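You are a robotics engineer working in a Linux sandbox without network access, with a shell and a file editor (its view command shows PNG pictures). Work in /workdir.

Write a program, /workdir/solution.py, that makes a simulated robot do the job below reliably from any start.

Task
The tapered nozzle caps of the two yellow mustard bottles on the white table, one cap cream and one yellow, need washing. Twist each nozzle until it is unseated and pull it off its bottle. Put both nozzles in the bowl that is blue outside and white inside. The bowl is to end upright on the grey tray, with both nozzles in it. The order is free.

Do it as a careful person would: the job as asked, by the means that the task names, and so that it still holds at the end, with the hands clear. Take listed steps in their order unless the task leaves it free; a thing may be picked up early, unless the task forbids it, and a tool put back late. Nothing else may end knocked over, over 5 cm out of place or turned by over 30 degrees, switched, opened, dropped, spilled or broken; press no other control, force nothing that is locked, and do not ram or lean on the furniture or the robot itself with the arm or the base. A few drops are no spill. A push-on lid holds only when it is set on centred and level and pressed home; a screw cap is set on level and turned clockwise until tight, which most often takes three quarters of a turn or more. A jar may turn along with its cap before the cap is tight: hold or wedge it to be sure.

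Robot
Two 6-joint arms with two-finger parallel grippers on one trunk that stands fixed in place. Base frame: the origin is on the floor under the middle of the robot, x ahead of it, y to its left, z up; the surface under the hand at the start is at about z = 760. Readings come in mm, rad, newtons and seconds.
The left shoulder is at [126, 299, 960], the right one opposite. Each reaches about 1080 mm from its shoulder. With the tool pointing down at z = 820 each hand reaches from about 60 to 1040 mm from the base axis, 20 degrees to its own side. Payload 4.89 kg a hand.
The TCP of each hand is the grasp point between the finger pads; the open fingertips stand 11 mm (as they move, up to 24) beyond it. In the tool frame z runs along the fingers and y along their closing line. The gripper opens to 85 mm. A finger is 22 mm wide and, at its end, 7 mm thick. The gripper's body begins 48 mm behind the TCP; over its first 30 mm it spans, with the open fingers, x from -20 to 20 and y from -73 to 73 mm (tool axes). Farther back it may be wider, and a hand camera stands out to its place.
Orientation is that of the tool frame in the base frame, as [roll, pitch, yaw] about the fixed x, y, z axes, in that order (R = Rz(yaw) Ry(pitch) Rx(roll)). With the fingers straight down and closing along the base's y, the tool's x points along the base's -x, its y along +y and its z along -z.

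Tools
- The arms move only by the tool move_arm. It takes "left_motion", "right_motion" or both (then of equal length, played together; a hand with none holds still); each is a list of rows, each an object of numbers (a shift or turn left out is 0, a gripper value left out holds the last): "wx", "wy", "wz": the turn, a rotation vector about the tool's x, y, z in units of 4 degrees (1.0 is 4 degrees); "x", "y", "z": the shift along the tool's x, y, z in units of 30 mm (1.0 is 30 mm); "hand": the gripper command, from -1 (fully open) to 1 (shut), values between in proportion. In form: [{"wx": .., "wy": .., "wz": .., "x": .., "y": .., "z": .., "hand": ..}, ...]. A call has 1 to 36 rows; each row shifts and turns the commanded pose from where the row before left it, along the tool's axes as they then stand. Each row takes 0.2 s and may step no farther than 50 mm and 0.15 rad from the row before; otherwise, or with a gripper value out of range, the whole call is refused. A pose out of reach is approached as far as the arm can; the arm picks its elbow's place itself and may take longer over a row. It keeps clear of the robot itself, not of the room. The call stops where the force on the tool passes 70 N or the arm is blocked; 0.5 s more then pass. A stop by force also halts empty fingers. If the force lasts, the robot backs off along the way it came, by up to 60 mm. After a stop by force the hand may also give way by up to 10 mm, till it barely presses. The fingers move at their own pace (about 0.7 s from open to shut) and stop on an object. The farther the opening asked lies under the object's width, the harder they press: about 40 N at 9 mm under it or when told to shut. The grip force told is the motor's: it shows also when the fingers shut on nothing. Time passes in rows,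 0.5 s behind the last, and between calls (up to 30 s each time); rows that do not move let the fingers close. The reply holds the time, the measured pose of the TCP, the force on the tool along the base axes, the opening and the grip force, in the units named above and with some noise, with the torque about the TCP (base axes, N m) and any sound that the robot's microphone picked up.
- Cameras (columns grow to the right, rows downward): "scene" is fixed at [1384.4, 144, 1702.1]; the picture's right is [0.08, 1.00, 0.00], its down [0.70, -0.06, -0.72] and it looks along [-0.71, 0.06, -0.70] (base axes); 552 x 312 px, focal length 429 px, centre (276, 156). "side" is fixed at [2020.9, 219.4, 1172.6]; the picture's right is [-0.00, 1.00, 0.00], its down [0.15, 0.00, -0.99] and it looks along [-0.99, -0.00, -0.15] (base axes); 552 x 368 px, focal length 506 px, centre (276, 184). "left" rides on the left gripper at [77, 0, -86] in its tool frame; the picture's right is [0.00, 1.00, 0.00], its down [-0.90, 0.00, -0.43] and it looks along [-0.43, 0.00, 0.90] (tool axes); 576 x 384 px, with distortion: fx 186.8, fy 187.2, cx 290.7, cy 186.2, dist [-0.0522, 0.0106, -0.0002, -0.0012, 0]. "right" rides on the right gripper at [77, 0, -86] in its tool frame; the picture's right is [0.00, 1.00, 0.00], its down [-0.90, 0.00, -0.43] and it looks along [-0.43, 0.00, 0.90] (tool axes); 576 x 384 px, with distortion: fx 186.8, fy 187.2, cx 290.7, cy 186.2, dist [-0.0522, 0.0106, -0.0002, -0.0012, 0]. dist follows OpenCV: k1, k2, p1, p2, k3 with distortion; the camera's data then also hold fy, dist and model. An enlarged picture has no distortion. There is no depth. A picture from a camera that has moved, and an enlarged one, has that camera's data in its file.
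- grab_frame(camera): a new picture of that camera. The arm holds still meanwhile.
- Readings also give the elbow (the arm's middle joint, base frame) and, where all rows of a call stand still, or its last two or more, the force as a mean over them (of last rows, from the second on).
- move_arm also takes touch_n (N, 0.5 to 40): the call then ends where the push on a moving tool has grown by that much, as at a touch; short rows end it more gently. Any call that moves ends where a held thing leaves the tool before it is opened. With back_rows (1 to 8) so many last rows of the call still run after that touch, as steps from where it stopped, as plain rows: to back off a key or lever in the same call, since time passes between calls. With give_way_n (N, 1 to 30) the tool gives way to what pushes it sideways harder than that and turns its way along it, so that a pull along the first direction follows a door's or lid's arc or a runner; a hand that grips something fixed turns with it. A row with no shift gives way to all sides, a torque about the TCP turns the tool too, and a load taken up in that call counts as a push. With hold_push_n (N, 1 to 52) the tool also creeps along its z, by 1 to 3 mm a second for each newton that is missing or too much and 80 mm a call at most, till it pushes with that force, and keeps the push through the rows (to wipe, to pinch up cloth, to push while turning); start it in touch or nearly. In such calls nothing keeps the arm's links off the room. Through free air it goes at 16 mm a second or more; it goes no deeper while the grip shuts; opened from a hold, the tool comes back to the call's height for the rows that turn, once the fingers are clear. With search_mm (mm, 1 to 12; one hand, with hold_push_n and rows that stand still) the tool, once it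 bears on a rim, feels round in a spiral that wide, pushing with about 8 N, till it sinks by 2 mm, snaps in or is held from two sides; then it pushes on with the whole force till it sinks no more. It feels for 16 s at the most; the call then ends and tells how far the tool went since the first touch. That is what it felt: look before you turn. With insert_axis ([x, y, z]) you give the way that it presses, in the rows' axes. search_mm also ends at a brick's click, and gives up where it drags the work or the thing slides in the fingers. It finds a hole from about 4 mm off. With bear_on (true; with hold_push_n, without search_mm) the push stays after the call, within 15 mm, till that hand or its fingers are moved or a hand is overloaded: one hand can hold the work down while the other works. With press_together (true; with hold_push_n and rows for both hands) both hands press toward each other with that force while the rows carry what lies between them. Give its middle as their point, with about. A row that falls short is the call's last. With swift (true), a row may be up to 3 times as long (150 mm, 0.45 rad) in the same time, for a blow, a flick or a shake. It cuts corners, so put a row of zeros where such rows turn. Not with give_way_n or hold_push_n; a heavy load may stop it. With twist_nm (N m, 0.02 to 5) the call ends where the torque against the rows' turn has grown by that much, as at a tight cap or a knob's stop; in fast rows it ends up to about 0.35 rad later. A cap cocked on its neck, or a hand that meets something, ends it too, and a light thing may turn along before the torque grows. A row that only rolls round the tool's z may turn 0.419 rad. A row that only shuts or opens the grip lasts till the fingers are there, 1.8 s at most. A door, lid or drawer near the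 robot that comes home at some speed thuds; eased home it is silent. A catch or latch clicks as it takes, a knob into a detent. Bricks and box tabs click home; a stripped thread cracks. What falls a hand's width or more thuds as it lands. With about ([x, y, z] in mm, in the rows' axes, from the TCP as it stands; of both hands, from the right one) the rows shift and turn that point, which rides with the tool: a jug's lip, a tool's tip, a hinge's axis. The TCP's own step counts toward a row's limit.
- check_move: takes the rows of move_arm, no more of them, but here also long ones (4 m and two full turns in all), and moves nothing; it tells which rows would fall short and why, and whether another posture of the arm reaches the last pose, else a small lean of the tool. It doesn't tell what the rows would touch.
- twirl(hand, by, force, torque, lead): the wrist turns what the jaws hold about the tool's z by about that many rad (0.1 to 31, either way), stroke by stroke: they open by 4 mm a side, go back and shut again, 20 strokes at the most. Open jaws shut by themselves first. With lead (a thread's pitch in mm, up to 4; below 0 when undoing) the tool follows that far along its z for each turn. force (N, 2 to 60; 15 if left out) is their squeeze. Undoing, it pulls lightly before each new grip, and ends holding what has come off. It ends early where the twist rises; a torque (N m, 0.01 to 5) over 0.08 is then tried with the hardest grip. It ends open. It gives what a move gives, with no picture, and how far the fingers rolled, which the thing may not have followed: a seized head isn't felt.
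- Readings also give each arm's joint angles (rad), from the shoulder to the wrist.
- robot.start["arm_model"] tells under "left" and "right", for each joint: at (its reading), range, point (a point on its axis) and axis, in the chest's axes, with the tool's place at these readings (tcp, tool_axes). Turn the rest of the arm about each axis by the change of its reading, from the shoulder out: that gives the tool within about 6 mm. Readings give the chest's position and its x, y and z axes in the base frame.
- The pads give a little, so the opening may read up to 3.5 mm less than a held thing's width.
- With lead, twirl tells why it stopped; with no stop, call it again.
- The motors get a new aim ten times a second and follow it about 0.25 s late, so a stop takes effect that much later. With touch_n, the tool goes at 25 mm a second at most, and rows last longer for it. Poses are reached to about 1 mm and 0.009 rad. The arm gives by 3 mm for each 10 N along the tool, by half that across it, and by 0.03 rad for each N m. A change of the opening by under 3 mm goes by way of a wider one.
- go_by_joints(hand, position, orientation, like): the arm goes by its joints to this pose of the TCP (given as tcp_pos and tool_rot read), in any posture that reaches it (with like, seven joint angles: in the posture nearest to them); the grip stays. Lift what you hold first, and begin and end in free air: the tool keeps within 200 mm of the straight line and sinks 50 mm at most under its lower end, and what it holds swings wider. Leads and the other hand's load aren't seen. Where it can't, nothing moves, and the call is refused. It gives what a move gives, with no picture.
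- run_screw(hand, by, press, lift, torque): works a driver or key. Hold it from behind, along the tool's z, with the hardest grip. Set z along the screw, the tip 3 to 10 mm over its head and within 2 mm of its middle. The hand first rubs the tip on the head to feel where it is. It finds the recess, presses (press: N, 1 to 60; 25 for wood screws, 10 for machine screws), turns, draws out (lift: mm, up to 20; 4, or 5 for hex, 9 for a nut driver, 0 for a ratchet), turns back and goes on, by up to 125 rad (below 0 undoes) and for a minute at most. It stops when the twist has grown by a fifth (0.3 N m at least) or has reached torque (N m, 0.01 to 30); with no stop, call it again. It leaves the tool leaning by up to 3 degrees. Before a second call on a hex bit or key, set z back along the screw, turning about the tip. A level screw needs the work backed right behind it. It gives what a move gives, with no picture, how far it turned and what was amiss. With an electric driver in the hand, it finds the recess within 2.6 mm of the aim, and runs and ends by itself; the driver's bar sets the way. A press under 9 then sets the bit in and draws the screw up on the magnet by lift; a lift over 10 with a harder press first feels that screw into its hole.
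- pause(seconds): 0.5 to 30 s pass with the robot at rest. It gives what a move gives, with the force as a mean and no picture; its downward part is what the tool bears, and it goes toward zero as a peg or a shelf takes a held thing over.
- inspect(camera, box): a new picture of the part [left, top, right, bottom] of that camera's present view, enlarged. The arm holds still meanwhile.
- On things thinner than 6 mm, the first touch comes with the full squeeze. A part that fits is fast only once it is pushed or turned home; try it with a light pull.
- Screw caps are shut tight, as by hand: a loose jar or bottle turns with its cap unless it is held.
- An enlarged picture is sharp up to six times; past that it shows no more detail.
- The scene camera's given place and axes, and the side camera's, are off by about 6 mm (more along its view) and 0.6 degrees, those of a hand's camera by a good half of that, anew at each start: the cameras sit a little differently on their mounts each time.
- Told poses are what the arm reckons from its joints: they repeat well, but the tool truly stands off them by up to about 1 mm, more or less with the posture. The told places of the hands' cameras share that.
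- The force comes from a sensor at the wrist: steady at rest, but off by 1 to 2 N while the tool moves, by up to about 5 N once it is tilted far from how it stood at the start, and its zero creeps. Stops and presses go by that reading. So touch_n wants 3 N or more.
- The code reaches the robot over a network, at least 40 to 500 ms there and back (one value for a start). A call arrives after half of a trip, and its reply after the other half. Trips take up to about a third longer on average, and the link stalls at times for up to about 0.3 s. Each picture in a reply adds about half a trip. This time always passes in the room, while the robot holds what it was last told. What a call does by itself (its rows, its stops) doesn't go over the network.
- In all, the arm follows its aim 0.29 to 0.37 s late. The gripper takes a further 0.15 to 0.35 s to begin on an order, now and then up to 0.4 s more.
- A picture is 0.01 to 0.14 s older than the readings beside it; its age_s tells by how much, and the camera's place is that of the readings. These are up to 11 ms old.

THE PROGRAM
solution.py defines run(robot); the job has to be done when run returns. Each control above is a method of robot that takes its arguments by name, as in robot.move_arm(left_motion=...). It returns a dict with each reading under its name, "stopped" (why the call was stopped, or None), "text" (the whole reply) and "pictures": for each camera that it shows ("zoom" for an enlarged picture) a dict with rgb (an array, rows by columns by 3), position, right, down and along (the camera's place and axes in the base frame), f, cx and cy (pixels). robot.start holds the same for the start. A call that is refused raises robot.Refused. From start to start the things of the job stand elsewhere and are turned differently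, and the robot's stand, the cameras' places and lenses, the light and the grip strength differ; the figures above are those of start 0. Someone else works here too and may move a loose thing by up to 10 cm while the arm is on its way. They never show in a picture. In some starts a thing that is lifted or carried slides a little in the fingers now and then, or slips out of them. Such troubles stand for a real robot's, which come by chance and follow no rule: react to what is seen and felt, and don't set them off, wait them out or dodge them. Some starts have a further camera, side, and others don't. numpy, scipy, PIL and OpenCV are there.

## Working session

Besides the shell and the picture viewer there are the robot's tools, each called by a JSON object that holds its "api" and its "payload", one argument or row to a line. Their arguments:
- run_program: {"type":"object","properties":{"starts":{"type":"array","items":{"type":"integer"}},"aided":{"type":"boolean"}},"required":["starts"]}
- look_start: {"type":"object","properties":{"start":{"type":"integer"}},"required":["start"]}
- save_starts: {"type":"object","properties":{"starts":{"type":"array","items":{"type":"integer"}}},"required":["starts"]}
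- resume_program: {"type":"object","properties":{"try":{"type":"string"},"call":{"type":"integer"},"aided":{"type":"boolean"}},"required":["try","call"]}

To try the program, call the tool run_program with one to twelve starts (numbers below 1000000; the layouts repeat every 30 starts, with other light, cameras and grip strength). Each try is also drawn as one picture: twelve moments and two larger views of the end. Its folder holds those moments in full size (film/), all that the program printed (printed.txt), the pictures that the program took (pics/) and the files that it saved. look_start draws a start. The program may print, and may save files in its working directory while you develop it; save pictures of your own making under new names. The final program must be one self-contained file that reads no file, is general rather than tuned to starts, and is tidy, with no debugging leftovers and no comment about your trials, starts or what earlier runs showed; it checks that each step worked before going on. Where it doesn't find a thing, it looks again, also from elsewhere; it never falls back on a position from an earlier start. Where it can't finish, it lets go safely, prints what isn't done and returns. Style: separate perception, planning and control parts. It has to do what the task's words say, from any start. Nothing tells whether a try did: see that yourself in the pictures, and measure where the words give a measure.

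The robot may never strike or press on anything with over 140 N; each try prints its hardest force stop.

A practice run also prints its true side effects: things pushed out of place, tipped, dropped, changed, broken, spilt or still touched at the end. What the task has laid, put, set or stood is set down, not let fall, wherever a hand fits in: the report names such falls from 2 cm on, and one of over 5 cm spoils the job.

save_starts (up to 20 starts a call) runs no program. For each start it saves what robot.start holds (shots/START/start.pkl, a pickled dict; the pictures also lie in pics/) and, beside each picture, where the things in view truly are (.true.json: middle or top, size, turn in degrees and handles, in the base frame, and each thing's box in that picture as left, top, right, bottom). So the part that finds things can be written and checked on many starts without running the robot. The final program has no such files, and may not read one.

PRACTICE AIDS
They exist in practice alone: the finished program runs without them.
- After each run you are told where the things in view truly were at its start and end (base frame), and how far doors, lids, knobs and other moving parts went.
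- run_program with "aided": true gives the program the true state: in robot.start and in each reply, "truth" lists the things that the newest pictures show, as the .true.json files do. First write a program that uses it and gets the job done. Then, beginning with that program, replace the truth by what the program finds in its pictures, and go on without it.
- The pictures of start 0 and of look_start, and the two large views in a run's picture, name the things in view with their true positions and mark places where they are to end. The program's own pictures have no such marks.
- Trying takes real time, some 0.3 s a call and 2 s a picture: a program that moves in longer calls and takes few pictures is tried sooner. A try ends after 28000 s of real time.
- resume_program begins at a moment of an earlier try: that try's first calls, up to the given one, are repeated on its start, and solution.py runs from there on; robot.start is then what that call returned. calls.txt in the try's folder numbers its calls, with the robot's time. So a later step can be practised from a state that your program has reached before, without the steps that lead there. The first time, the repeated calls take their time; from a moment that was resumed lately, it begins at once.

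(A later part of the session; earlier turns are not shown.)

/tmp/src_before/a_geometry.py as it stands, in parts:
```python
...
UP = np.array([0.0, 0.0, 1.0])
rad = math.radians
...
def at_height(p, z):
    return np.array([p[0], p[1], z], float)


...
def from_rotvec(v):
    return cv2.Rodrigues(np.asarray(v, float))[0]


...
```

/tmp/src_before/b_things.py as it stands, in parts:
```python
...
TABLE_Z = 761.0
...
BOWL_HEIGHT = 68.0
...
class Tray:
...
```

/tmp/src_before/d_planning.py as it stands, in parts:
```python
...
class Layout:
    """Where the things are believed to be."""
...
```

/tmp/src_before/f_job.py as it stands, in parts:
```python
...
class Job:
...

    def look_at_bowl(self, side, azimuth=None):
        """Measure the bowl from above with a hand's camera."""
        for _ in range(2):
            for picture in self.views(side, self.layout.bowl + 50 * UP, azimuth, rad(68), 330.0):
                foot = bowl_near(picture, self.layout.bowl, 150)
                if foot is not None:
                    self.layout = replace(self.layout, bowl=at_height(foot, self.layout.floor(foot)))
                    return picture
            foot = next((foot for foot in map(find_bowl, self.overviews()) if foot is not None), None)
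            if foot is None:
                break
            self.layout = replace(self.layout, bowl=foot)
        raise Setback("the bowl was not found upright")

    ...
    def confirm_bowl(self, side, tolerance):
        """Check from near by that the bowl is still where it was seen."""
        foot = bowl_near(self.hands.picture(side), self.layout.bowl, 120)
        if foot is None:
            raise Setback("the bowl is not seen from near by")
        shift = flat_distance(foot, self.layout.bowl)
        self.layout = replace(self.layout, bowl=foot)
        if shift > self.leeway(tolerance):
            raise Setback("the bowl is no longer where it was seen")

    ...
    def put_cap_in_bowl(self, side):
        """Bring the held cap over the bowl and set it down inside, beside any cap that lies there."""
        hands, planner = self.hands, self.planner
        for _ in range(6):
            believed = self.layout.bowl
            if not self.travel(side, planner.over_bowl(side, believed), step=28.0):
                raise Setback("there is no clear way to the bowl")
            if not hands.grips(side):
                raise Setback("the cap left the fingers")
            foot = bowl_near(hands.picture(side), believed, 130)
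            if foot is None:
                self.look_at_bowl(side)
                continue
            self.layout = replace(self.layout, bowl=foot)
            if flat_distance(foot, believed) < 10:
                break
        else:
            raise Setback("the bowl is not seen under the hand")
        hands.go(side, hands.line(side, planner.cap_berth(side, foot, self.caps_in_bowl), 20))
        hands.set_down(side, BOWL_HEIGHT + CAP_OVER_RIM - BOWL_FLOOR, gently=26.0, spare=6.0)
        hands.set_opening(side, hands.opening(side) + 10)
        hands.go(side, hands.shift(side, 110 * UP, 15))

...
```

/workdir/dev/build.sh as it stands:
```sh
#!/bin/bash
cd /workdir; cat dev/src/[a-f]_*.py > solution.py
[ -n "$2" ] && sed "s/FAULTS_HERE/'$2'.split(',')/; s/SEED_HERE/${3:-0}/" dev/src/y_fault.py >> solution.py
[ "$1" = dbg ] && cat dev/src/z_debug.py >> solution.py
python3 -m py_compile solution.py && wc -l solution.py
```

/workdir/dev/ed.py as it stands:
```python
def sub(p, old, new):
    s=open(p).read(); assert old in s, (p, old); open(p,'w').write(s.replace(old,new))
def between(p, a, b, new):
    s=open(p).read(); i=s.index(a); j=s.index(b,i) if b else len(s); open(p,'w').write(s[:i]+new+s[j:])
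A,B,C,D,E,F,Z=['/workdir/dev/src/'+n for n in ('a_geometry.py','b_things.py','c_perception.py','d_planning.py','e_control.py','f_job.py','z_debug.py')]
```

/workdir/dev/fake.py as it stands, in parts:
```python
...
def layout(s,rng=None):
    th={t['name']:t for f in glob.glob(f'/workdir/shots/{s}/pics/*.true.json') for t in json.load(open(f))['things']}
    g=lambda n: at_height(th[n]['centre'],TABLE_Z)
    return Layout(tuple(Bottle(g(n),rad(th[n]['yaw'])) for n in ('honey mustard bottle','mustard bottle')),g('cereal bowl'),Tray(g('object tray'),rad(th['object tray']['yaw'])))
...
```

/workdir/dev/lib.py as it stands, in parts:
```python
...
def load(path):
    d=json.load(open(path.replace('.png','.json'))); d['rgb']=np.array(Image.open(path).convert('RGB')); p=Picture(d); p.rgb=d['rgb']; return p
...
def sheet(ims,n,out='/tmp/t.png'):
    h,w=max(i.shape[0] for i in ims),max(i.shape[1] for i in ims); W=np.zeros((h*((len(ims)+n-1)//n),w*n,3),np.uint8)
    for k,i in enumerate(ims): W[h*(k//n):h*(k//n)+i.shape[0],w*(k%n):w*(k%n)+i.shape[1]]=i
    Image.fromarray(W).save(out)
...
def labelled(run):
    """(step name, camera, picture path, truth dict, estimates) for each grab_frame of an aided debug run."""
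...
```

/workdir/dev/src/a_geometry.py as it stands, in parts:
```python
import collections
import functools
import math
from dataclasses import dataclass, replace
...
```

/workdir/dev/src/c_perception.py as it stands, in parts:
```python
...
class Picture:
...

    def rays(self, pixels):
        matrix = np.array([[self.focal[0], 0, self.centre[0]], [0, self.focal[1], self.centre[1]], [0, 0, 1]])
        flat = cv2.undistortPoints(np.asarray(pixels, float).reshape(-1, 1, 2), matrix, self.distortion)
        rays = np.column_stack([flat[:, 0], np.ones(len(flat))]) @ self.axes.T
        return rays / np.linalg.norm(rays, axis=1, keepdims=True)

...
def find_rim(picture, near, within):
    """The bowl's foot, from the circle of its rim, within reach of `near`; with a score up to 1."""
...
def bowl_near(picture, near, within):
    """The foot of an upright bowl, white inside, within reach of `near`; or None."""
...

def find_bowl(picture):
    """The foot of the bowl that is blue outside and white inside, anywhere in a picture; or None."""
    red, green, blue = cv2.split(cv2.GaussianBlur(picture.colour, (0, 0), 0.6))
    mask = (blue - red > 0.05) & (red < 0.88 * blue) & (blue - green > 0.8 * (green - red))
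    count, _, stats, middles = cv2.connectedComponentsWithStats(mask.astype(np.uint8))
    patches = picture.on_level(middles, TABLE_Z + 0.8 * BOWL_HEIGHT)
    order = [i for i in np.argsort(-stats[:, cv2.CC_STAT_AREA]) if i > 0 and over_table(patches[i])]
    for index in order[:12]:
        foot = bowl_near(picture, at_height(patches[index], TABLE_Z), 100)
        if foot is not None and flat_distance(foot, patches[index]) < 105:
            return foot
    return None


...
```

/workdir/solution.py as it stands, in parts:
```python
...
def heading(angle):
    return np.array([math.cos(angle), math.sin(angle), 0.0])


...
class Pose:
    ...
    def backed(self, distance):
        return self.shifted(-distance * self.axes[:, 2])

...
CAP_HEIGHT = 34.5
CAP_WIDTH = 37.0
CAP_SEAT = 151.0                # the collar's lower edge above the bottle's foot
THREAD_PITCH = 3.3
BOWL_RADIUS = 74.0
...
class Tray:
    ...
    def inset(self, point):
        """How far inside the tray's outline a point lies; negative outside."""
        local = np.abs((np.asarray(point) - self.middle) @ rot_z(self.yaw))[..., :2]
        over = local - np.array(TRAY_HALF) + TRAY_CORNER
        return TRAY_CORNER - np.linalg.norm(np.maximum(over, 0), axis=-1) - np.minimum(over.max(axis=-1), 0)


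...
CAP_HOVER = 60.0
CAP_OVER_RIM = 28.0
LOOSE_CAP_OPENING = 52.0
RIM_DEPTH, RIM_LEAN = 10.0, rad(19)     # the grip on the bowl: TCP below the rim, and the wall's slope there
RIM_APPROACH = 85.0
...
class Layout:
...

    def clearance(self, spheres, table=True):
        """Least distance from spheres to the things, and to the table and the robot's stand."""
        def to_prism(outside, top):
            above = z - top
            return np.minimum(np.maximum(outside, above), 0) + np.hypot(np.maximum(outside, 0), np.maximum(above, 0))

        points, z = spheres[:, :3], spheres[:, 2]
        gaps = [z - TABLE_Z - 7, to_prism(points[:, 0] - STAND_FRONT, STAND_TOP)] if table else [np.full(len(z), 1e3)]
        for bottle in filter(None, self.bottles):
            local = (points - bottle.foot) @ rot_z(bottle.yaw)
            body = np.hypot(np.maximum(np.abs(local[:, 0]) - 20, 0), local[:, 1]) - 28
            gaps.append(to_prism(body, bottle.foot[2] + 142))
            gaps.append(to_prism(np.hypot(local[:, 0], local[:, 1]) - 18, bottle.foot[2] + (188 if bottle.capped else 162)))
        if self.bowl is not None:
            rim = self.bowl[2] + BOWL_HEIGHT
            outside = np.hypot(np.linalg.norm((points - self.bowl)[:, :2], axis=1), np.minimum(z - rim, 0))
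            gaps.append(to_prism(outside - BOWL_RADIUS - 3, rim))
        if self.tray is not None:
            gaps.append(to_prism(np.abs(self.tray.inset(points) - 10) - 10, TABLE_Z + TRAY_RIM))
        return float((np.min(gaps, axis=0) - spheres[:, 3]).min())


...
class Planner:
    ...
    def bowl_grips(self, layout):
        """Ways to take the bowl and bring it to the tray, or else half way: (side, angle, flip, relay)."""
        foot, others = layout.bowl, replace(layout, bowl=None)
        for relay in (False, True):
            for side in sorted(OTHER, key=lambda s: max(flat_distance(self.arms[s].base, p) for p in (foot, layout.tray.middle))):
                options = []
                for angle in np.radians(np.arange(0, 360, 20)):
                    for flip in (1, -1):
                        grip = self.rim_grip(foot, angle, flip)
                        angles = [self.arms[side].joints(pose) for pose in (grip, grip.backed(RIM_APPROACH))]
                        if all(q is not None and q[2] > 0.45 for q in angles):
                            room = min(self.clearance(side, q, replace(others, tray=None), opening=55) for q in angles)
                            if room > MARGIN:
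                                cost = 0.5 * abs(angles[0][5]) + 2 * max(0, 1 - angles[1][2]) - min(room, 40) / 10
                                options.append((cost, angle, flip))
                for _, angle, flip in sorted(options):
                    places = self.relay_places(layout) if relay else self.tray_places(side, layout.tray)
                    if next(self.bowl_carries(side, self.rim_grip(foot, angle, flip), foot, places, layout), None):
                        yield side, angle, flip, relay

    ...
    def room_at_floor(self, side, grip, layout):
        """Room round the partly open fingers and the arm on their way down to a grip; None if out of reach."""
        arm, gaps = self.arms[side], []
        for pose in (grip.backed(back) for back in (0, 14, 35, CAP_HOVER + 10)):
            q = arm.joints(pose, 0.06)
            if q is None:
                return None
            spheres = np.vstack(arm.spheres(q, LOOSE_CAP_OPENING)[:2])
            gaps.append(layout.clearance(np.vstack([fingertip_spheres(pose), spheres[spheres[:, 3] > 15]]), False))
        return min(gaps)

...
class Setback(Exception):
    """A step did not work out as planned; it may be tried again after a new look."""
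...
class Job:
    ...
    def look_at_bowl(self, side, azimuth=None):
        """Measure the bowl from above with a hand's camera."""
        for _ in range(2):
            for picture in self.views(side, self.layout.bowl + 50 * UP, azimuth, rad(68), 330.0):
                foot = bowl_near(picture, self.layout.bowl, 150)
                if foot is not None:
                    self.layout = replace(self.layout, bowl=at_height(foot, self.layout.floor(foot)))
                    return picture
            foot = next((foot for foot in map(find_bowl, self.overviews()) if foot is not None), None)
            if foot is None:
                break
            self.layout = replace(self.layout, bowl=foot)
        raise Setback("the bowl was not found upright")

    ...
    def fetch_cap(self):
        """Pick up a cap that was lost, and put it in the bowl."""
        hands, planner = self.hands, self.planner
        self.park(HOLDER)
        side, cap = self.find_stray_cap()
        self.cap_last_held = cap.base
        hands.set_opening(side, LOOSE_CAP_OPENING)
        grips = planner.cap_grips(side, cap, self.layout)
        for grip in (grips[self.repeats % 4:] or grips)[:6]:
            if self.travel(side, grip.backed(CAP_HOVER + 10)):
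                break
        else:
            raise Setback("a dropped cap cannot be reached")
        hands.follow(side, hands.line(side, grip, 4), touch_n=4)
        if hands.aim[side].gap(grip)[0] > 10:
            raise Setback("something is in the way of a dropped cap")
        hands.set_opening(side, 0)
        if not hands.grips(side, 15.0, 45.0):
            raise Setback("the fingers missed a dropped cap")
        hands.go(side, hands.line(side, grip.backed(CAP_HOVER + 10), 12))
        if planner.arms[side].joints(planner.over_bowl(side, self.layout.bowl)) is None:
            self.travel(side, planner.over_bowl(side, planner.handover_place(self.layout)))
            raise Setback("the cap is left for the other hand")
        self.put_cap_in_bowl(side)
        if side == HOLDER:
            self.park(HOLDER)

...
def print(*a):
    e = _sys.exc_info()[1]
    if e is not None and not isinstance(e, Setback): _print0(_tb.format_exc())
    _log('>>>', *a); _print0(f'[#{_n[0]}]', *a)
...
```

```bash
cd /workdir; export OMP_NUM_THREADS=1 OPENBLAS_NUM_THREADS=1
cat > /tmp/p.py <<'E'
exec(open('/workdir/dev/ed.py').read())
sub(D,'''    def clearance(self, spheres, table=True):
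''','''    def bowl_tilt_axis(self):
        """The direction of the tray's rim if the bowl may be leaning on it, else None."""
        if abs(self.tray.inset(self.bowl)) > BOWL_RADIUS - 12:
            return None
        return min(np.radians(np.arange(0, 180, 10)),
                   key=lambda angle: np.ptp(self.tray.inset([self.bowl + side * heading(angle) for side in (-20, 20)])))

    def clearance(self, spheres, table=True):
''')
sub(D,'''        foot, others = layout.bowl, replace(layout, bowl=None)
        for relay in''','''        foot, others, tilt_axis = layout.bowl, replace(layout, bowl=None), layout.bowl_tilt_axis()
        for relay in''')
sub(D,'''                                options.append((cost, angle, flip))
''','''                                cost += 0 if tilt_axis is None else 6 * abs(math.sin(angle - tilt_axis))
                                options.append((cost, angle, flip))
''')
sub(F,'''        if foot is None:
            raise Setback("the bowl is not seen from near by")
''','''        if foot is None and self.layout.bowl_tilt_axis() is not None:
            return                  # from near by, a leaning rim is no circle
        if foot is None:
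            raise Setback("the bowl is not seen from near by")
''')
sub(D,"LOOSE_CAP_OPENING = 52.0\n","LOOSE_CAP_OPENING, LOOSE_CAP_APPROACH = 52.0, 100.0\n")
sub(D,"for back in (0, 14, 35, CAP_HOVER + 10))","for back in (0, 14, 35, 65, LOOSE_CAP_APPROACH))")
sub(F,"grip.backed(CAP_HOVER + 10)","grip.backed(LOOSE_CAP_APPROACH)")
sub(B,"CAP_WIDTH = 37.0\n","")
E
python3 /tmp/p.py; grep -n "CAP_WIDTH\b" dev/src/*.py; dev/build.sh
python3 - <<'E'
import ast,re
s=open('/workdir/solution.py').read(); t=ast.parse(s)
names=set()
for n in ast.walk(t):
    if isinstance(n,(ast.FunctionDef,ast.ClassDef)): names.add(n.name)
    if isinstance(n,ast.Name) and isinstance(n.ctx,ast.Store) and n.id.isupper(): names.add(n.id)
    if isinstance(n,ast.alias): names.add(n.asname or n.name)
print([n for n in names if len(re.findall(r'\b'+re.escape(n)+r'\b',s))<2])
print(max(len(l) for l in s.split('\n')), sum(len(l)>125 for l in s.split('\n')))
E
python3 -m pyflakes solution.py 2>&1 | head; dev/build.sh dbg cap,bowl,bottle 0; grep -c . runs/013_start24/solution.py; grep -n "_rng.seed" runs/013_start24/solution.py
```

```text
1770 solution.py
[]
141 17
python3.13: No module named pyflakes
1862 solution.py
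1560
1771:        _rng.seed(int(np.asarray(self.robot.start['pictures']['scene']['rgb'], np.int64).sum()) + 2)
```

```bash
cd /workdir; dev/build.sh dbg cap,bowl,bottle 2
```

```text
1862 solution.py
```

{"api": "run_program", "payload": {
  "starts": [24,40,41,50,52,56],
  "aided": true
}}

```text
start 24: the program ran to its end; ended at 415 s after 276 calls; force stops 0; side effects: none; picture: runs/014_start24/film.png
truly, at the start (base frame, mm): honey mustard bottle middle [558.0, 323.0, 840.0], turned 29.0 degrees; nozzle cap middle [558.0, 323.0, 929.0], turned 29.0 degrees; bowl top [497.0, 8.0, 768.0], turned -100.0 degrees; mustard bottle middle [912.0, 271.0, 843.0], turned 90.0 degrees; nozzle cap middle [912.0, 271.0, 932.0], turned 90.0 degrees; cereal bowl middle [497.0, 8.0, 794.0], turned -100.0 degrees; object tray middle [600.0, -235.0, 771.0], turned 0.0 degrees
truly, at the end (base frame, mm): honey mustard bottle middle [564.0, 322.0, 840.0], turned 29.0 degrees; nozzle cap middle [573.0, -212.0, 791.0], turned 107.0 degrees; bowl top [589.0, -210.0, 772.0], turned -69.0 degrees; mustard bottle middle [911.0, 269.0, 843.0], turned 90.0 degrees; nozzle cap middle [603.0, -208.0, 790.0], turned -81.0 degrees; cereal bowl middle [589.0, -210.0, 798.0], turned -69.0 degrees; object tray middle [600.0, -234.0, 771.0], turned 0.0 degrees; kitchen scale tare button middle [684.0, -540.0, 779.0], slid to -0.0 (shut 0.0, open 2.0)
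truly, parts that move: kitchen scale tare button slides from 0 (shut) to 2 (open) mm: -0 at the start, -0 to -0 on the way, -0 at the end; scale power button slides from 0 (shut) to 2 (open) mm: -0 at the start, -0 to -0 on the way, -0 at the end
[#23] Setback in move_bowl: the bowl was not carried on: FAULT bowl
[#108] Setback in uncap: the bottle was not carried on: FAULT bottle
[#192] Setback in uncap: the right hand was stopped: FAULT cap
[#273] Done: both caps lie in the bowl, and the bowl stands on the tray.

start 40: the program ran to its end; ended at 712 s after 408 calls; force stops 0; side effects: none; picture: runs/014_start40/film.png
truly, at the start (base frame, mm): honey mustard bottle middle [541.0, 608.0, 840.0], turned 112.0 degrees; nozzle cap middle [541.0, 608.0, 929.0], turned 112.0 degrees; bowl top [559.0, 143.0, 768.0], turned -65.0 degrees; mustard bottle middle [912.0, 388.0, 843.0], turned 90.0 degrees; nozzle cap middle [912.0, 388.0, 932.0], turned 90.0 degrees; cereal bowl middle [559.0, 143.0, 794.0], turned -65.0 degrees; object tray middle [600.0, -118.0, 771.0], turned 0.0 degrees
truly, at the end (base frame, mm): honey mustard bottle middle [541.0, 608.0, 840.0], turned 116.0 degrees; nozzle cap middle [585.0, -146.0, 789.0], turned -155.0 degrees; bowl top [597.0, -137.0, 772.0], turned -68.0 degrees; mustard bottle middle [908.0, 389.0, 843.0], turned 91.0 degrees; nozzle cap middle [595.0, -117.0, 784.0], turned 76.0 degrees; cereal bowl middle [597.0, -137.0, 798.0], turned -68.0 degrees; object tray middle [601.0, -123.0, 771.0], turned 0.0 degrees; kitchen scale tare button middle [684.0, -423.0, 779.0], slid to -0.0 (shut 0.0, open 2.0)
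truly, parts that move: scale power button slides from 0 (shut) to 2 (open) mm: -0 at the start, -0 to -0 on the way, -0 at the end; kitchen scale tare button slides from 0 (shut) to 2 (open) mm: -0 at the start, -0 to -0 on the way, -0 at the end
[#23] Setback in move_bowl: the bowl was not carried on: FAULT bowl
[#68] Setback in move_bowl: the bowl was not found upright
[#110] Setback in move_bowl: the bowl was not found upright
[#134] Setback in uncap: the bottle was not carried on: FAULT bottle
[#189] Setback in uncap: the right hand was stopped: FAULT cap
[#218] Setback in fetch_cap: something is in the way of a dropped cap
[#237] Setback in fetch_cap: something is in the way of a dropped cap
[#405] Done: both caps lie in the bowl, and the bowl stands on the tray.

start 41: the program ran to its end; ended at 546 s after 301 calls; force stops 0; side effects: none; picture: runs/014_start41/film.png
truly, at the start (base frame, mm): honey mustard bottle middle [487.0, 559.0, 840.0], turned 19.0 degrees; nozzle cap middle [487.0, 559.0, 929.0], turned 19.0 degrees; bowl top [578.0, 366.0, 768.0], turned -117.0 degrees; mustard bottle middle [912.0, 358.0, 843.0], turned 90.0 degrees; nozzle cap middle [912.0, 358.0, 932.0], turned 90.0 degrees; cereal bowl middle [578.0, 366.0, 794.0], turned -117.0 degrees; object tray middle [555.0, -150.0, 771.0], turned 1.0 degrees
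truly, at the end (base frame, mm): honey mustard bottle middle [489.0, 559.0, 840.0], turned 16.0 degrees; nozzle cap middle [588.0, -136.0, 796.0], turned -60.0 degrees; bowl top [567.0, -154.0, 772.0], turned -109.0 degrees; mustard bottle middle [908.0, 353.0, 843.0], turned 90.0 degrees; nozzle cap middle [574.0, -168.0, 785.0], turned -32.0 degrees; cereal bowl middle [567.0, -154.0, 798.0], turned -109.0 degrees; object tray middle [555.0, -150.0, 771.0], turned 1.0 degrees; kitchen scale tare button middle [684.0, -453.0, 779.0], slid to -0.0 (shut 0.0, open 2.0)
truly, parts that move: kitchen scale tare button slides from 0 (shut) to 2 (open) mm: -0 at the start, -0 to -0 on the way, -0 at the end; scale power button slides from 0 (shut) to 2 (open) mm: -0 at the start, -0 to -0 on the way, -0 at the end
[#20] Setback in move_bowl: the bowl was not carried on: FAULT bowl
[#109] Setback in uncap: the right hand was stopped: FAULT cap
[#174] Setback in uncap: the bottle was not carried on: FAULT bottle
[#298] Done: both caps lie in the bowl, and the bowl stands on the tray.

start 50: the program ran to its end; ended at 621 s after 383 calls; force stops 0; side effects: none; picture: runs/014_start50/film.png
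truly, at the start (base frame, mm): honey mustard bottle middle [495.0, 569.0, 840.0], turned -106.0 degrees; nozzle cap middle [495.0, 569.0, 929.0], turned -106.0 degrees; bowl top [589.0, 206.0, 768.0], turned 74.0 degrees; mustard bottle middle [912.0, 229.0, 843.0], turned 90.0 degrees; nozzle cap middle [912.0, 229.0, 932.0], turned 90.0 degrees; cereal bowl middle [589.0, 206.0, 794.0], turned 74.0 degrees; object tray middle [600.0, -277.0, 771.0], turned 0.0 degrees
truly, at the end (base frame, mm): honey mustard bottle middle [495.0, 568.0, 840.0], turned -110.0 degrees; nozzle cap middle [610.0, -282.0, 790.0], turned 74.0 degrees; bowl top [595.0, -282.0, 772.0], turned 74.0 degrees; mustard bottle middle [911.0, 224.0, 843.0], turned 93.0 degrees; nozzle cap middle [577.0, -284.0, 792.0], turned -111.0 degrees; cereal bowl middle [595.0, -282.0, 798.0], turned 74.0 degrees; object tray middle [600.0, -277.0, 771.0], turned 0.0 degrees; kitchen scale tare button middle [684.0, -582.0, 779.0], slid to -0.0 (shut 0.0, open 2.0)
truly, parts that move: kitchen scale tare button slides from 0 (shut) to 2 (open) mm: -0 at the start, -0 to -0 on the way, -0 at the end; scale power button slides from 0 (shut) to 2 (open) mm: -0 at the start, -0 to -0 on the way, -0 at the end
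[#20] Setback in move_bowl: the bowl was not carried on: FAULT bowl
[#34] Setback in move_bowl: the bowl is no longer where it was seen
[#92] Setback in uncap: the bottle slid in the fingers
[#147] Setback in uncap: the right hand was stopped: FAULT cap
[#243] Setback in uncap: the bottle was not carried on: FAULT bottle
[#297] Setback in uncap: the right hand was stopped: stopped in row 16 (right hand): the held thing left the tool; the commanded pose is now the measured one
[#380] Done: both caps lie in the bowl, and the bowl stands on the tray.

start 52: the program ran to its end; ended at 324 s after 215 calls; force stops 0; side effects: none; picture: runs/014_start52/film.png
truly, at the start (base frame, mm): honey mustard bottle middle [587.0, 132.0, 840.0], turned -125.0 degrees; nozzle cap middle [587.0, 132.0, 929.0], turned -125.0 degrees; bowl top [609.0, -47.0, 768.0], turned -168.0 degrees; mustard bottle middle [962.0, 127.0, 843.0], turned 90.0 degrees; nozzle cap middle [962.0, 127.0, 932.0], turned 90.0 degrees; cereal bowl middle [609.0, -47.0, 794.0], turned -168.0 degrees; object tray middle [650.0, -379.0, 771.0], turned 0.0 degrees
truly, at the end (base frame, mm): honey mustard bottle middle [587.0, 132.0, 840.0], turned -125.0 degrees; nozzle cap middle [617.0, -385.0, 793.0], turned -33.0 degrees; bowl top [638.0, -384.0, 772.0], turned -159.0 degrees; mustard bottle middle [938.0, 100.0, 843.0], turned 75.0 degrees; nozzle cap middle [654.0, -385.0, 794.0], turned 174.0 degrees; cereal bowl middle [638.0, -384.0, 798.0], turned -159.0 degrees; object tray middle [650.0, -379.0, 771.0], turned 0.0 degrees; kitchen scale tare button middle [734.0, -684.0, 779.0], slid to -0.0 (shut 0.0, open 2.0)
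truly, parts that move: kitchen scale tare button slides from 0 (shut) to 2 (open) mm: -0 at the start, -0 to -0 on the way, -0 at the end; scale power button slides from 0 (shut) to 2 (open) mm: -0 at the start, -0 to -0 on the way, -0 at the end
[#20] Setback in move_bowl: the bowl was not carried on: FAULT bowl
[#91] Setback in uncap: the right hand was stopped: FAULT cap
[#196] Setback in uncap: the bottle was not carried on: FAULT bottle
[#212] Done: both caps lie in the bowl, and the bowl stands on the tray.

start 56: the program ran to its end; ended at 482 s after 298 calls; force stops 0; side effects: none; picture: runs/014_start56/film.png
truly, at the start (base frame, mm): honey mustard bottle middle [483.0, 688.0, 840.0], turned -164.0 degrees; nozzle cap middle [483.0, 688.0, 929.0], turned -164.0 degrees; bowl top [584.0, 139.0, 768.0], turned -107.0 degrees; mustard bottle middle [912.0, 382.0, 843.0], turned 90.0 degrees; nozzle cap middle [912.0, 382.0, 932.0], turned 90.0 degrees; cereal bowl middle [584.0, 139.0, 794.0], turned -107.0 degrees; object tray middle [600.0, -124.0, 771.0], turned 0.0 degrees
truly, at the end (base frame, mm): honey mustard bottle middle [485.0, 689.0, 840.0], turned -164.0 degrees; nozzle cap middle [612.0, -134.0, 791.0], turned 63.0 degrees; bowl top [597.0, -138.0, 772.0], turned -110.0 degrees; mustard bottle middle [911.0, 377.0, 843.0], turned 89.0 degrees; nozzle cap middle [579.0, -143.0, 793.0], turned 172.0 degrees; cereal bowl middle [597.0, -138.0, 798.0], turned -110.0 degrees; object tray middle [600.0, -124.0, 771.0], turned 0.0 degrees; kitchen scale tare button middle [684.0, -429.0, 779.0], slid to -0.0 (shut 0.0, open 2.0)
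truly, parts that move: kitchen scale tare button slides from 0 (shut) to 2 (open) mm: -0 at the start, -0 to -0 on the way, -0 at the end; scale power button slides from 0 (shut) to 2 (open) mm: -0 at the start, -0 to -0 on the way, -0 at the end
[#20] Setback in move_bowl: the bowl was not carried on: FAULT bowl
[#112] Setback in uncap: the bottle was not carried on: FAULT bottle
[#203] Setback in uncap: the right hand was stopped: FAULT cap
[#295] Done: both caps lie in the bowl, and the bowl stands on the tray.
```

```bash
cd /workdir; grep -E ">>>|cereal|est bowl|grab_frame" runs/014_start40/log.txt | sed -E "s/\('(hone|must|nozz|obje)[^)]*\)//g" | cut -c1-130 | sed -n 14,50p; echo; grep -E ">>>|musta|est bottle 0" runs/014_start52/log.txt | sed -E "s/\('(hone|cere|nozz|obje)[^)]*\)//g" | cut -c1-110 | tail -32
```

```text
      truth ('cereal', [564, 140, 840], -65, 0)
      est bowl [563.1 141.5 761. ]
      truth ('cereal', [570, 98, 840], -65, 0)
      est bowl [568.8 100.1 761. ]
      truth ('cereal', [575, 57, 839], -65, 0)
      est bowl [574.5  58.6 761. ]
      truth ('cereal', [592, 23, 834], -67, 19) 
      est bowl [580.2  17.1 761. ]
>>> Setback in move_bowl: the bowl was not carried on: FAULT bowl
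      truth ('cereal', [591, 22, 826], -67, 20)
      truth ('cereal', [597, 41, 806], -39, 27) 
#29  look_at_tray<review_bowl grab_frame {'camera': 'right'}
#30  glance_at_bottles<move_bowl grab_frame {'camera': 'scene'}
#33  look_at_bowl<take_bowl grab_frame {'camera': 'right'}
#36  look_at_bowl<take_bowl grab_frame {'camera': 'right'}
#39  look_at_bowl<take_bowl grab_frame {'camera': 'right'}
#42  overviews<look_at_bowl grab_frame {'camera': 'scene'}
#43  overviews<look_at_bowl grab_frame {'camera': 'side'}
#46  overviews<look_at_bowl grab_frame {'camera': 'right'}
#51  overviews<look_at_bowl grab_frame {'camera': 'right'}
#56  overviews<look_at_bowl grab_frame {'camera': 'left'}
#61  overviews<look_at_bowl grab_frame {'camera': 'left'}
#66  overviews<look_at_bowl grab_frame {'camera': 'right'}
>>> Setback in move_bowl: the bowl was not found upright
#71  look_at_tray<review_bowl grab_frame {'camera': 'right'}
#72  glance_at_bottles<move_bowl grab_frame {'camera': 'scene'}
#75  look_at_bowl<take_bowl grab_frame {'camera': 'right'}
#78  look_at_bowl<take_bowl grab_frame {'camera': 'right'}
#81  look_at_bowl<take_bowl grab_frame {'camera': 'right'}
#84  overviews<look_at_bowl grab_frame {'camera': 'scene'}
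#85  overviews<look_at_bowl grab_frame {'camera': 'side'}
#88  overviews<look_at_bowl grab_frame {'camera': 'right'}
#93  overviews<look_at_bowl grab_frame {'camera': 'right'}
#98  overviews<look_at_bowl grab_frame {'camera': 'left'}
#103  overviews<look_at_bowl grab_frame {'camera': 'left'}
#108  overviews<look_at_bowl grab_frame {'camera': 'right'}
>>> Setback in move_bowl: the bowl was not found upright

      est bottle 0 [966.9 133.5] 89.4 True
      truth   ('mustar', [962, 127, 843], 90, 0)   
>>> Setback in move_bowl: the bowl was not carried on: FAULT bowl
>>> Setback in uncap: the right hand was stopped: FAULT cap
      est bottle 0 [958.3 129.1] 91.2 True
      est bottle 0 [960.4 126.2] 90.7 True
      truth ('mustar', [961, 127, 843], 90, 0) 
      truth ('mustar', [960, 127, 854], 90, 0) 
      est bottle 0 [960.4 126.2] 90.7 True
      truth ('mustar', [846, 71, 854], 90, 0) 
      est bottle 0 [846.2  68.5] 90.7 True
      truth ('mustar', [769, 32, 855], 90, 0) 
      est bottle 0 [770.  30.] 90.7 True
      truth ('mustar', [770, 32, 843], 90, 0) 
      est bottle 0 [769.9  31.8] 89.0 True
      est bottle 0 [769.9  31.8] 89.0 False
      truth ('mustar', [770, 32, 855], 90, 0)
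      est bottle 0 [769.9  31.8] 89.0 False
      truth ('mustar', [884, 89, 855], 91, 0)
      est bottle 0 [884.2  88.4] 90.0 False
      truth ('mustar', [939, 100, 843], 75, 0)
      est bottle 0 [941.3 116.8] 90.5 False
>>> Setback in uncap: the bottle was not carried on: FAULT bottle
      truth ('mustar', [938, 100, 843], 75, 0)
      est bottle 0 [936.6 102.7] 74.9 False
>>> Done: both caps lie in the bowl, and the bowl stands on the tray.
```

```bash
cd /workdir; grep -E ">>>|cereal|est bowl" runs/014_start40/log.txt | sed -E "s/\('(hone|must|nozz|obje)[^)]*\)//g" | cut -c1-130 | sed -n 20,42p; python3 - <<'E'
exec(open('/workdir/dev/lib.py').read())
L=labelled('runs/014_start40')
L=[x for x in L if x[0].startswith(('look_at_tray','look_at_bowl','glance','overviews'))][3:9]
ims=[]
for x in L:
    p=load(x[2]); print(x[0],x[2],find_rim(p,np.array([590,40,761.]),100)); ims.append(p.rgb)
sheet(ims,3)
E
```

```text
>>> Setback in move_bowl: the bowl was not found upright
>>> Setback in move_bowl: the bowl was not found upright
>>> Setback in uncap: the bottle was not carried on: FAULT bottle
>>> Setback in uncap: the right hand was stopped: FAULT cap
      truth ('cereal', [594, 42, 806], -40, 27) 
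>>> Setback in fetch_cap: something is in the way of a dropped cap
      truth ('cereal', [590, 42, 806], -39, 27)
>>> Setback in fetch_cap: something is in the way of a dropped cap
      truth  ('cereal', [562, 60, 797], -65, 6)
      est bowl [566.7  56.1 761. ]
      est bowl [566.7  56.1 761. ]
      truth  ('cereal', [561, 60, 797], -65, 6)
      truth  ('cereal', [561, 60, 797], -65, 5)
      est bowl [565.2  56.1 761. ]
      truth   ('cereal', [561, 59, 797], -64, 5) 
      est bowl [568.2  60.6 761. ]
      est bowl [569.7  60.6 761. ]
      est bowl [569.7  60.6 761. ]
      truth   ('cereal', [569, 60, 798], -66, 3) 
      truth   ('cereal', [569, 58, 819], -66, 3)
      est bowl [569.7  60.6 761. ]
      truth   ('cereal', [569, 58, 842], -66, 3)
      est bowl [569.7  60.6 761. ]
look_at_tray<review_bowl runs/014_start40/pics/037_right.png (array([600.5,  52. , 761. ]), 0.4276285469532013)
glance_at_bottles<move_bowl runs/014_start40/pics/038_scene.png (array([597.5,  68.5, 761. ]), 0.483134001493454)
look_at_bowl<take_bowl runs/014_start40/pics/042_right.png (array([603.5,  61. , 761. ]), 0.42339640855789185)
look_at_bowl<take_bowl runs/014_start40/pics/045_right.png (array([600.5,  64. , 761. ]), 0.42171916365623474)
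look_at_bowl<take_bowl runs/014_start40/pics/049_right.png (array([606.5,  59.5, 761. ]), 0.4072033166885376)
overviews<look_at_bowl runs/014_start40/pics/053_scene.png (array([600.5,  67. , 761. ]), 0.46805593371391296)
```

View /tmp/t.png

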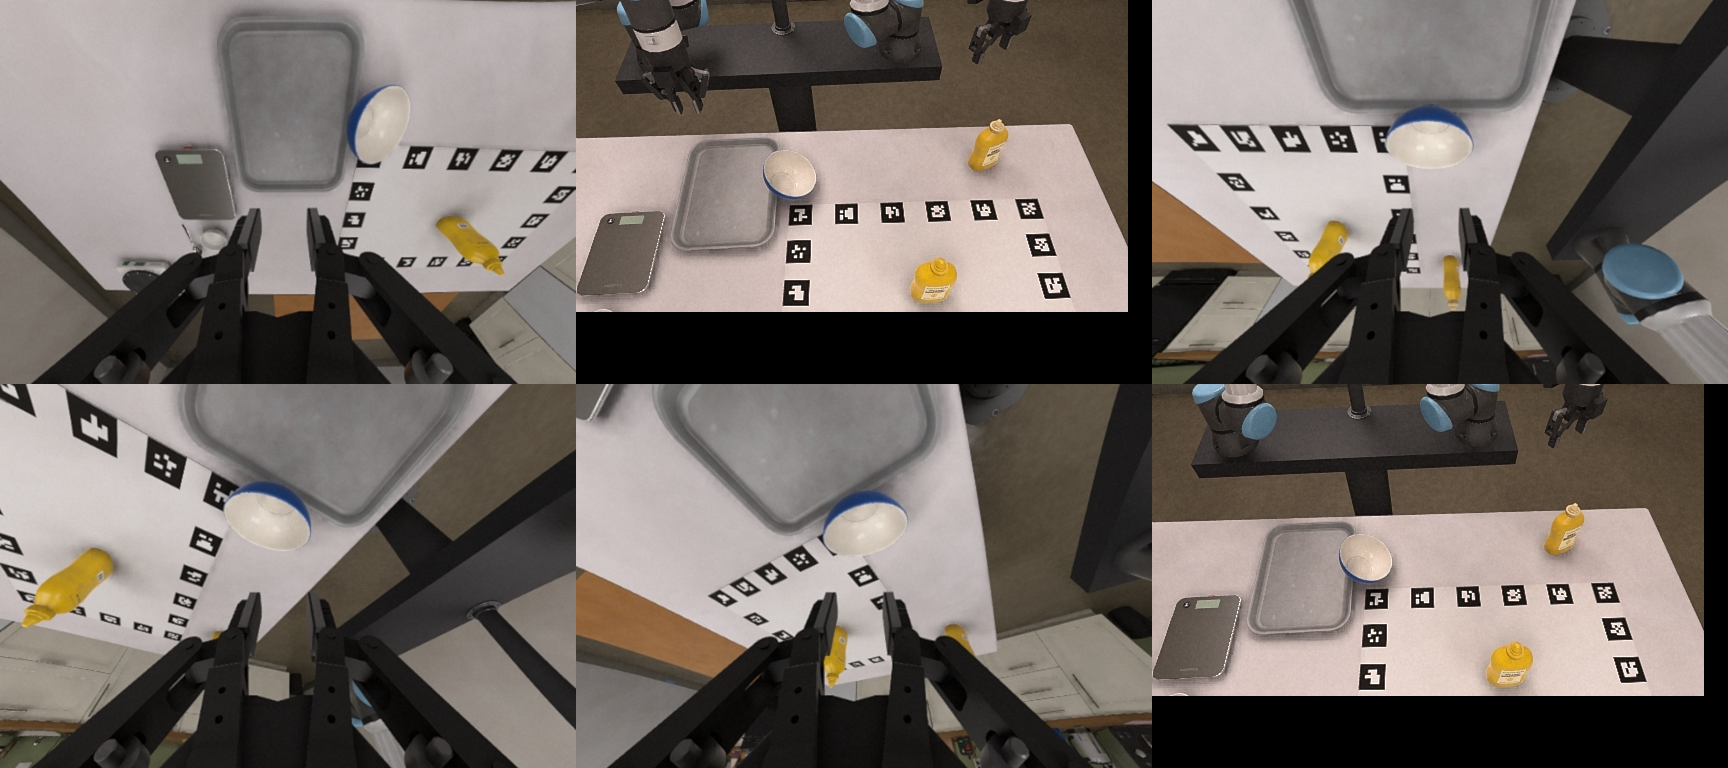

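```bash
cd /workdir; export OMP_NUM_THREADS=1 OPENBLAS_NUM_THREADS=1
cat > /tmp/p.py <<'E'
exec(open('/workdir/dev/ed.py').read())
sub(A,"import collections\n","import collections\nimport copy\n")
sub(C,'''    def rays(self, pixels):
''','''    def turned(self, pivot, rotation):
        """The same picture, in a world that is turned about a point."""
        picture = copy.copy(self)
        picture.origin, picture.axes = pivot + rotation @ (self.origin - pivot), rotation @ self.axes
        return picture

    def rays(self, pixels):
''')
sub(C,'''def find_bowl(picture):
''','''def leaning_bowl_near(picture, near, within, axis):
    """The point under the middle of the rim of a bowl that may lean about a level direction; or None."""
    def levelled(place, tilt):
        return picture.turned(place + BOWL_HEIGHT * UP, from_rotvec(tilt * heading(axis)))

    tilt = max(np.radians([0, 14, -14, 26, -26]), key=lambda tilt: find_rim(levelled(near, tilt), near, within)[1])
    near = find_rim(levelled(near, tilt), near, within)[0]
    return bowl_near(levelled(near, tilt), near, 30)


def find_bowl(picture):
''')
sub(F,'''    def look_at_bowl(self, side, azimuth=None):
''','''    def bowl_in(self, picture):
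        """The bowl's foot in a picture, about where it is believed to be; or None."""
        axis, near = self.layout.bowl_tilt_axis(), self.layout.bowl
        return bowl_near(picture, near, 140) if axis is None else leaning_bowl_near(picture, near, 140, axis)

    def look_at_bowl(self, side, azimuth=None):
''')
sub(F,"foot = bowl_near(picture, self.layout.bowl, 150)","foot = self.bowl_in(picture)")
sub(F,'''        foot = bowl_near(self.hands.picture(side), self.layout.bowl, 120)
        if foot is None and self.layout.bowl_tilt_axis() is not None:
            return                  # from near by, a leaning rim is no circle
''','''        foot = self.bowl_in(self.hands.picture(side))
''')
sub(F,"foot = bowl_near(hands.picture(side), believed, 130)","foot = self.bowl_in(hands.picture(side))")
E
python3 /tmp/p.py; python3 - <<'E'
exec(open('/workdir/dev/lib.py').read())
for run,near in (('runs/014_start40',(580,17)),('runs/013_start24',(547,-113)),('runs/014_start24',(547,-113))):
  n=0
  for x in labelled(run):
    if x[0].startswith(('look_at_bowl','confirm_bowl','put_cap')) and float(x[3]['cereal'][2])>4:
        n+=1
        if n>6: break
        p=load(x[2]); tr=x[3]; tray=Tray(at_height(tr['object'][0],TABLE_Z),rad(tr['object'][1]+90))
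        nr=np.array([*near,761.]) if x[0].startswith('look') else at_height(tr['cereal'][0],761)
        ax=Layout((),nr,tray).bowl_tilt_axis(); t=time.time(); f=leaning_bowl_near(p,nr,140,ax)
        sc=[round(find_rim(p.turned(nr+68*UP,from_rotvec(rad(a)*heading(ax))),nr,60)[1],2) for a in (0,14,-14,26,-26)]
        print(run[-2:],x[0][:12],round(math.degrees(ax)),f,tr['cereal'][0],tr['cereal'][2],sc,round(time.time()-t,1))
E
```

```text
40 look_at_bowl 0 [602.5  51.5 761. ] [597.  41. 806.] 27 [0.42, 0.51, 0.44, 0.42, 0.44] 0.6
40 look_at_bowl 0 [602.5  54.5 761. ] [597.  41. 806.] 27 [0.41, 0.51, 0.41, 0.38, 0.41] 0.6
40 look_at_bowl 0 [601.   48.5 761. ] [597.  41. 806.] 27 [0.4, 0.5, 0.42, 0.62, 0.42] 0.6
40 look_at_bowl 0 [602.5  51.5 761. ] [597.  41. 806.] 27 [0.42, 0.56, 0.43, 0.43, 0.46] 0.6
40 look_at_bowl 0 [602.5  54.5 761. ] [597.  41. 806.] 27 [0.43, 0.5, 0.4, 0.38, 0.41] 0.6
40 look_at_bowl 0 [601.   48.5 761. ] [597.  41. 806.] 27 [0.39, 0.48, 0.43, 0.63, 0.44] 0.6
24 look_at_bowl 0 [ 551.5 -141.5  761. ] [ 549. -129.  809.] 23 [0.52, 0.44, 0.75, 0.38, 0.77] 0.6Traceback (most recent call last):
  File "<stdin>", line 10, in <module>
  File "<string>", line 278, in leaning_bowl_near
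  File "<string>", line 278, in <lambda>
  File "<string>", line 276, in levelled
  File "<string>", line 30, in heading
TypeError: must be real number, not NoneType
```

```bash
cd /workdir; export OMP_NUM_THREADS=1 OPENBLAS_NUM_THREADS=1
cat > /tmp/p.py <<'E'
exec(open('/workdir/dev/ed.py').read())
between(C,'def leaning_bowl_near','def find_bowl(','''def leaning_bowl_near(picture, near, within):
    """The point under the middle of the rim of a bowl that may lean; or None."""
    def levelled(tilt):
        return picture.turned(near + BOWL_HEIGHT * UP, from_rotvec(tilt))

    tilt = np.zeros(3)
    for steps in ((13, 26), (6,)):
        tilts = [tilt] + [tilt + rad(step) * heading(turn) for step in steps for turn in np.arange(8) * math.pi / 4]
        tilt = max(tilts, key=lambda tilt: find_rim(levelled(tilt), near, within)[1])
        near, within = find_rim(levelled(tilt), near, within)[0], 30
    return bowl_near(levelled(tilt), near, within)


''')
sub(F,'''        axis, near = self.layout.bowl_tilt_axis(), self.layout.bowl
        return bowl_near(picture, near, 140) if axis is None else leaning_bowl_near(picture, near, 140, axis)
''','''        search = bowl_near if self.layout.bowl_tilt_axis() is None else leaning_bowl_near
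        return search(picture, self.layout.bowl, 140)
''')
E
python3 /tmp/p.py; python3 - <<'E'
exec(open('/workdir/dev/lib.py').read())
_bn=bowl_near
def bowl_near(p,n,w):
    global sc; sc=find_rim(p,n,w)[1]; return _bn(p,n,w)
for run,near in (('runs/014_start40',(580,17)),('runs/013_start24',(547,-113)),('runs/014_start24',(547,-113)),('runs/014_start56',None),('runs/014_start50',None)):
  n=0
  for x in labelled(run):
    if x[0].startswith(('look_at_bowl','confirm_bowl','put_cap')) and (float(x[3]['cereal'][2])>4 or near is None):
        n+=1
        if n>(3 if run.endswith('40') else 6): break
        p=load(x[2]); tr=x[3]
        nr=np.array([*near,761.]) if x[0].startswith('look') and near else at_height(tr['cereal'][0],761)+[5,-5,0]
        t=time.time(); f=leaning_bowl_near(p,nr,140)
        print(run[-2:],x[0][:12],f,tr['cereal'][0],tr['cereal'][2],round(sc,2),round(time.time()-t,1))
E
```

```text
40 look_at_bowl [604.  68. 761.] [597.  41. 806.] 27 0.66 1.4
40 look_at_bowl [599.5  69.5 761. ] [597.  41. 806.] 27 0.71 1.3
40 look_at_bowl [607.  62. 761.] [597.  41. 806.] 27 0.67 1.3
24 look_at_bowl [ 551.5 -138.5  761. ] [ 549. -129.  809.] 23 0.79 1.3
24 confirm_bowl [ 549.5 -147.5  761. ] [ 549. -129.  809.] 23 0.61 1.3
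24 look_at_bowl [ 551.5 -138.5  761. ] [ 549. -129.  809.] 23 0.79 1.3
24 confirm_bowl [ 549.5 -147.5  761. ] [ 549. -129.  809.] 23 0.59 1.5
24 put_cap_in_b [ 554.  -144.5  761. ] [ 549. -129.  809.] 23 0.74 1.5
24 look_at_bowl [ 551.5 -143.   761. ] [ 549. -129.  809.] 23 0.74 1.4
24 look_at_bowl [ 547. -134.  761.] [ 549. -126.  809.] 26 0.82 1.4
24 confirm_bowl [ 558.5 -138.5  761. ] [ 549. -126.  809.] 26 0.74 1.5
24 confirm_bowl [ 557.  -135.5  761. ] [ 549. -126.  809.] 26 0.78 1.5
56 look_at_bowl [583. 134. 761.] [584. 139. 794.] 0 0.72 1.4
56 confirm_bowl [583.  135.5 761. ] [584. 139. 794.] 0 0.69 1.5
56 confirm_bowl [583. 134. 761.] [584. 139. 794.] 0 0.77 1.5
56 look_at_bowl [589.  123.5 761. ] [590. 130. 794.] 0 0.72 1.4
56 confirm_bowl [589. 125. 761.] [590. 130. 794.] 0 0.72 1.5
56 confirm_bowl [590.5 125.  761. ] [590. 130. 794.] 0 0.77 1.6
50 look_at_bowl [588. 204. 761.] [589. 206. 794.] 0 0.84 1.5
50 confirm_bowl [588.  199.5 761. ] [589. 206. 794.] 0 0.74 1.6
50 confirm_bowl [589.5 198.  761. ] [589. 206. 794.] 0 0.72 1.5
50 look_at_bowl [588.5 199.  761. ] [588. 201. 794.] 0 0.79 1.5
50 confirm_bowl [588.5 194.5 761. ] [588. 201. 794.] 0 0.74 1.5
50 confirm_bowl [543. 243. 761.] [541. 254. 794.] 0 0.7 1.6
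```

```bash
cd /workdir/dev; awk 'length>120 {print FILENAME":"FNR": "$0}' src/[a-f]_*.py | sed 's#src/##'
```

```text
b_things.py:59:         return np.vstack([self.base + height * self.axis + radius * ring for height, radius in zip(CAP_LEVELS, CAP_RADII)])
c_perception.py:366:             if 380 < area < 2200 and extent < 38 and np.sum((saturation(around) < 0.15) & (around.max(axis=1) > 0.4)) > 4:
c_perception.py:380:     points = ray_points(picture.origin + picture.axes @ shift, outline.rays, cap.base + 12 * cap.axis, 27, 1.0) - cap.base
c_perception.py:403:     fits = [least_squares(residuals, [*spot[:2], *20 * np.radians(seed), 0, 0, 0], slopes, max_nfev=15, ftol=1e-2) for seed in seeds]
d_planning.py:46:         return elbow, forearm_end, wrist, plane, plane @ wrist_tilt @ rot_x(-q[4]) @ rot_y(q[5]) @ TOOL_AT_ZERO @ self.mirror
d_planning.py:82:         finger = np.array([[0, half + 4, 8, 12], [0, half + 5, -12, 14], [0, half + 9, -36, 19], [0, 36 + half / 3, -62, 24]])
d_planning.py:97:         root = np.vstack([link(elbow + 138 * inward, shoulder, 9, 56.0), link(shoulder + 15 * inward, self.base, 4, 70.0),
d_planning.py:158:             gaps.append(to_prism(np.hypot(local[:, 0], local[:, 1]) - 18, bottle.foot[2] + (188 if bottle.capped else 162)))
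d_planning.py:201:     lengths = np.cumsum([0] + [flat_distance(a, b) for a, b in zip(stations, stations[1:])]) + 1e-6 * np.arange(len(stations))
d_planning.py:205:         place = np.array([np.interp(share * lengths[-1], lengths, [s[k] for s in stations]) for k in (0, 1)] + [stations[0][2] + lift])
d_planning.py:240:         gap = min(layout.clearance(np.vstack([hand, forearm])), sphere_gap(hand, root), sphere_gap(hand[:14], forearm[4:]))
d_planning.py:270:                 knots = [first, self._raised(side, first, rise)] + [rest] * via_rest + [self._raised(side, last, drop), last]
d_planning.py:431:             for side in sorted(OTHER, key=lambda s: max(flat_distance(self.arms[s].base, p) for p in (foot, layout.tray.middle))):
d_planning.py:451:         places = [layout.bowl + share * at_height(layout.tray.middle - layout.bowl, 0) for share in (0.6, 0.5, 0.4, 0.3)]
d_planning.py:467:         return self.over_bowl(side, foot + max(41 - norm(caps[0]), 12) * heading(away), facing + wrap(away - facing, math.pi))
d_planning.py:481:         """Distinct grips on a loose cap; first those with room, whose fingers meet it squarely and well up their pads."""
d_planning.py:486:             one, other = surface[across > across.max() - 0.7].mean(axis=0), surface[across < across.min() + 0.7].mean(axis=0)
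d_planning.py:506:         return max(places, key=lambda place: layout.clearance(np.array([[*place, 0.0]]), False) * (layout.tray.inset(place) < 0))
e_control.py:133:         stop = self.follow(side, self.shift(side, -(expected - gently) * UP, 5), touch_n=4) if expected > gently + 3 else None
f_job.py:67:         yield from (self.hands.picture(camera) for camera in ("scene", "side") if camera in self.robot.start["pictures"])
f_job.py:68:         for side, x, y in ((TWISTER, 600, -250), (TWISTER, 750, 50), (HOLDER, 600, 550), (HOLDER, 850, 300), (TWISTER, 900, -300)):
f_job.py:89:         found = [bottle for bottle in find_bottles(picture, known.capped) if flat_distance(bottle.foot, known.foot) < within
f_job.py:112:                     self.note_bottle(index, replace(seen, capped=neck_darkness(picture, seen) < (0.14 if seen.capped else 0.06)))
f_job.py:222:         self.carry_bowl(side, grip, foot, planner.relay_places(self.layout) if relay else planner.tray_places(side, self.layout.tray))
f_job.py:249:         if flat_distance(seen.foot, bottle.foot) > self.leeway(tolerance) if seen else bottle_coverage(picture, bottle) < 0.8:
f_job.py:263:         ways = ((style, *way) for style in self.holds(index) for way in islice(self.planner.clear_approaches(style.grip(bottle), others), 4))
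f_job.py:284:         """Carry the held bottle on, low over the table, and stand it down; returns whether it kept its place in the hand."""
f_job.py:299:             self.note_bottle(index, replace(bottle, foot=at_height(riding(bottle.foot, before, after), TABLE_Z), yaw=bottle.yaw + turned))
f_job.py:414:                 near = [entry for entry in cap_patches(picture) if flat_distance(entry[1], spot) < (30 if outlines else 70)]
f_job.py:475:         if not bottle.capped and flat_distance(bottle.foot, home.foot) < 38 and abs(wrap(self.net_turns[index])) < rad(25):
f_job.py:503:                             key=lambda i: (i not in self.homes, flat_distance(self.layout.bottles[i].foot, self.layout.bowl))):
f_job.py:504:             steps[self.uncap, index] = "a bottle " + ("still has its cap" if self.layout.bottles[index].capped else "is not back in place")
f_job.py:517:                 far = tuple(bottle if flat_distance(bottle.foot, tool.p) > 100 else None for bottle in self.layout.bottles)
f_job.py:557:     print("Not done: " + "; ".join(left_over) if left_over else "Done: both caps lie in the bowl, and the bowl stands on the tray.")
```

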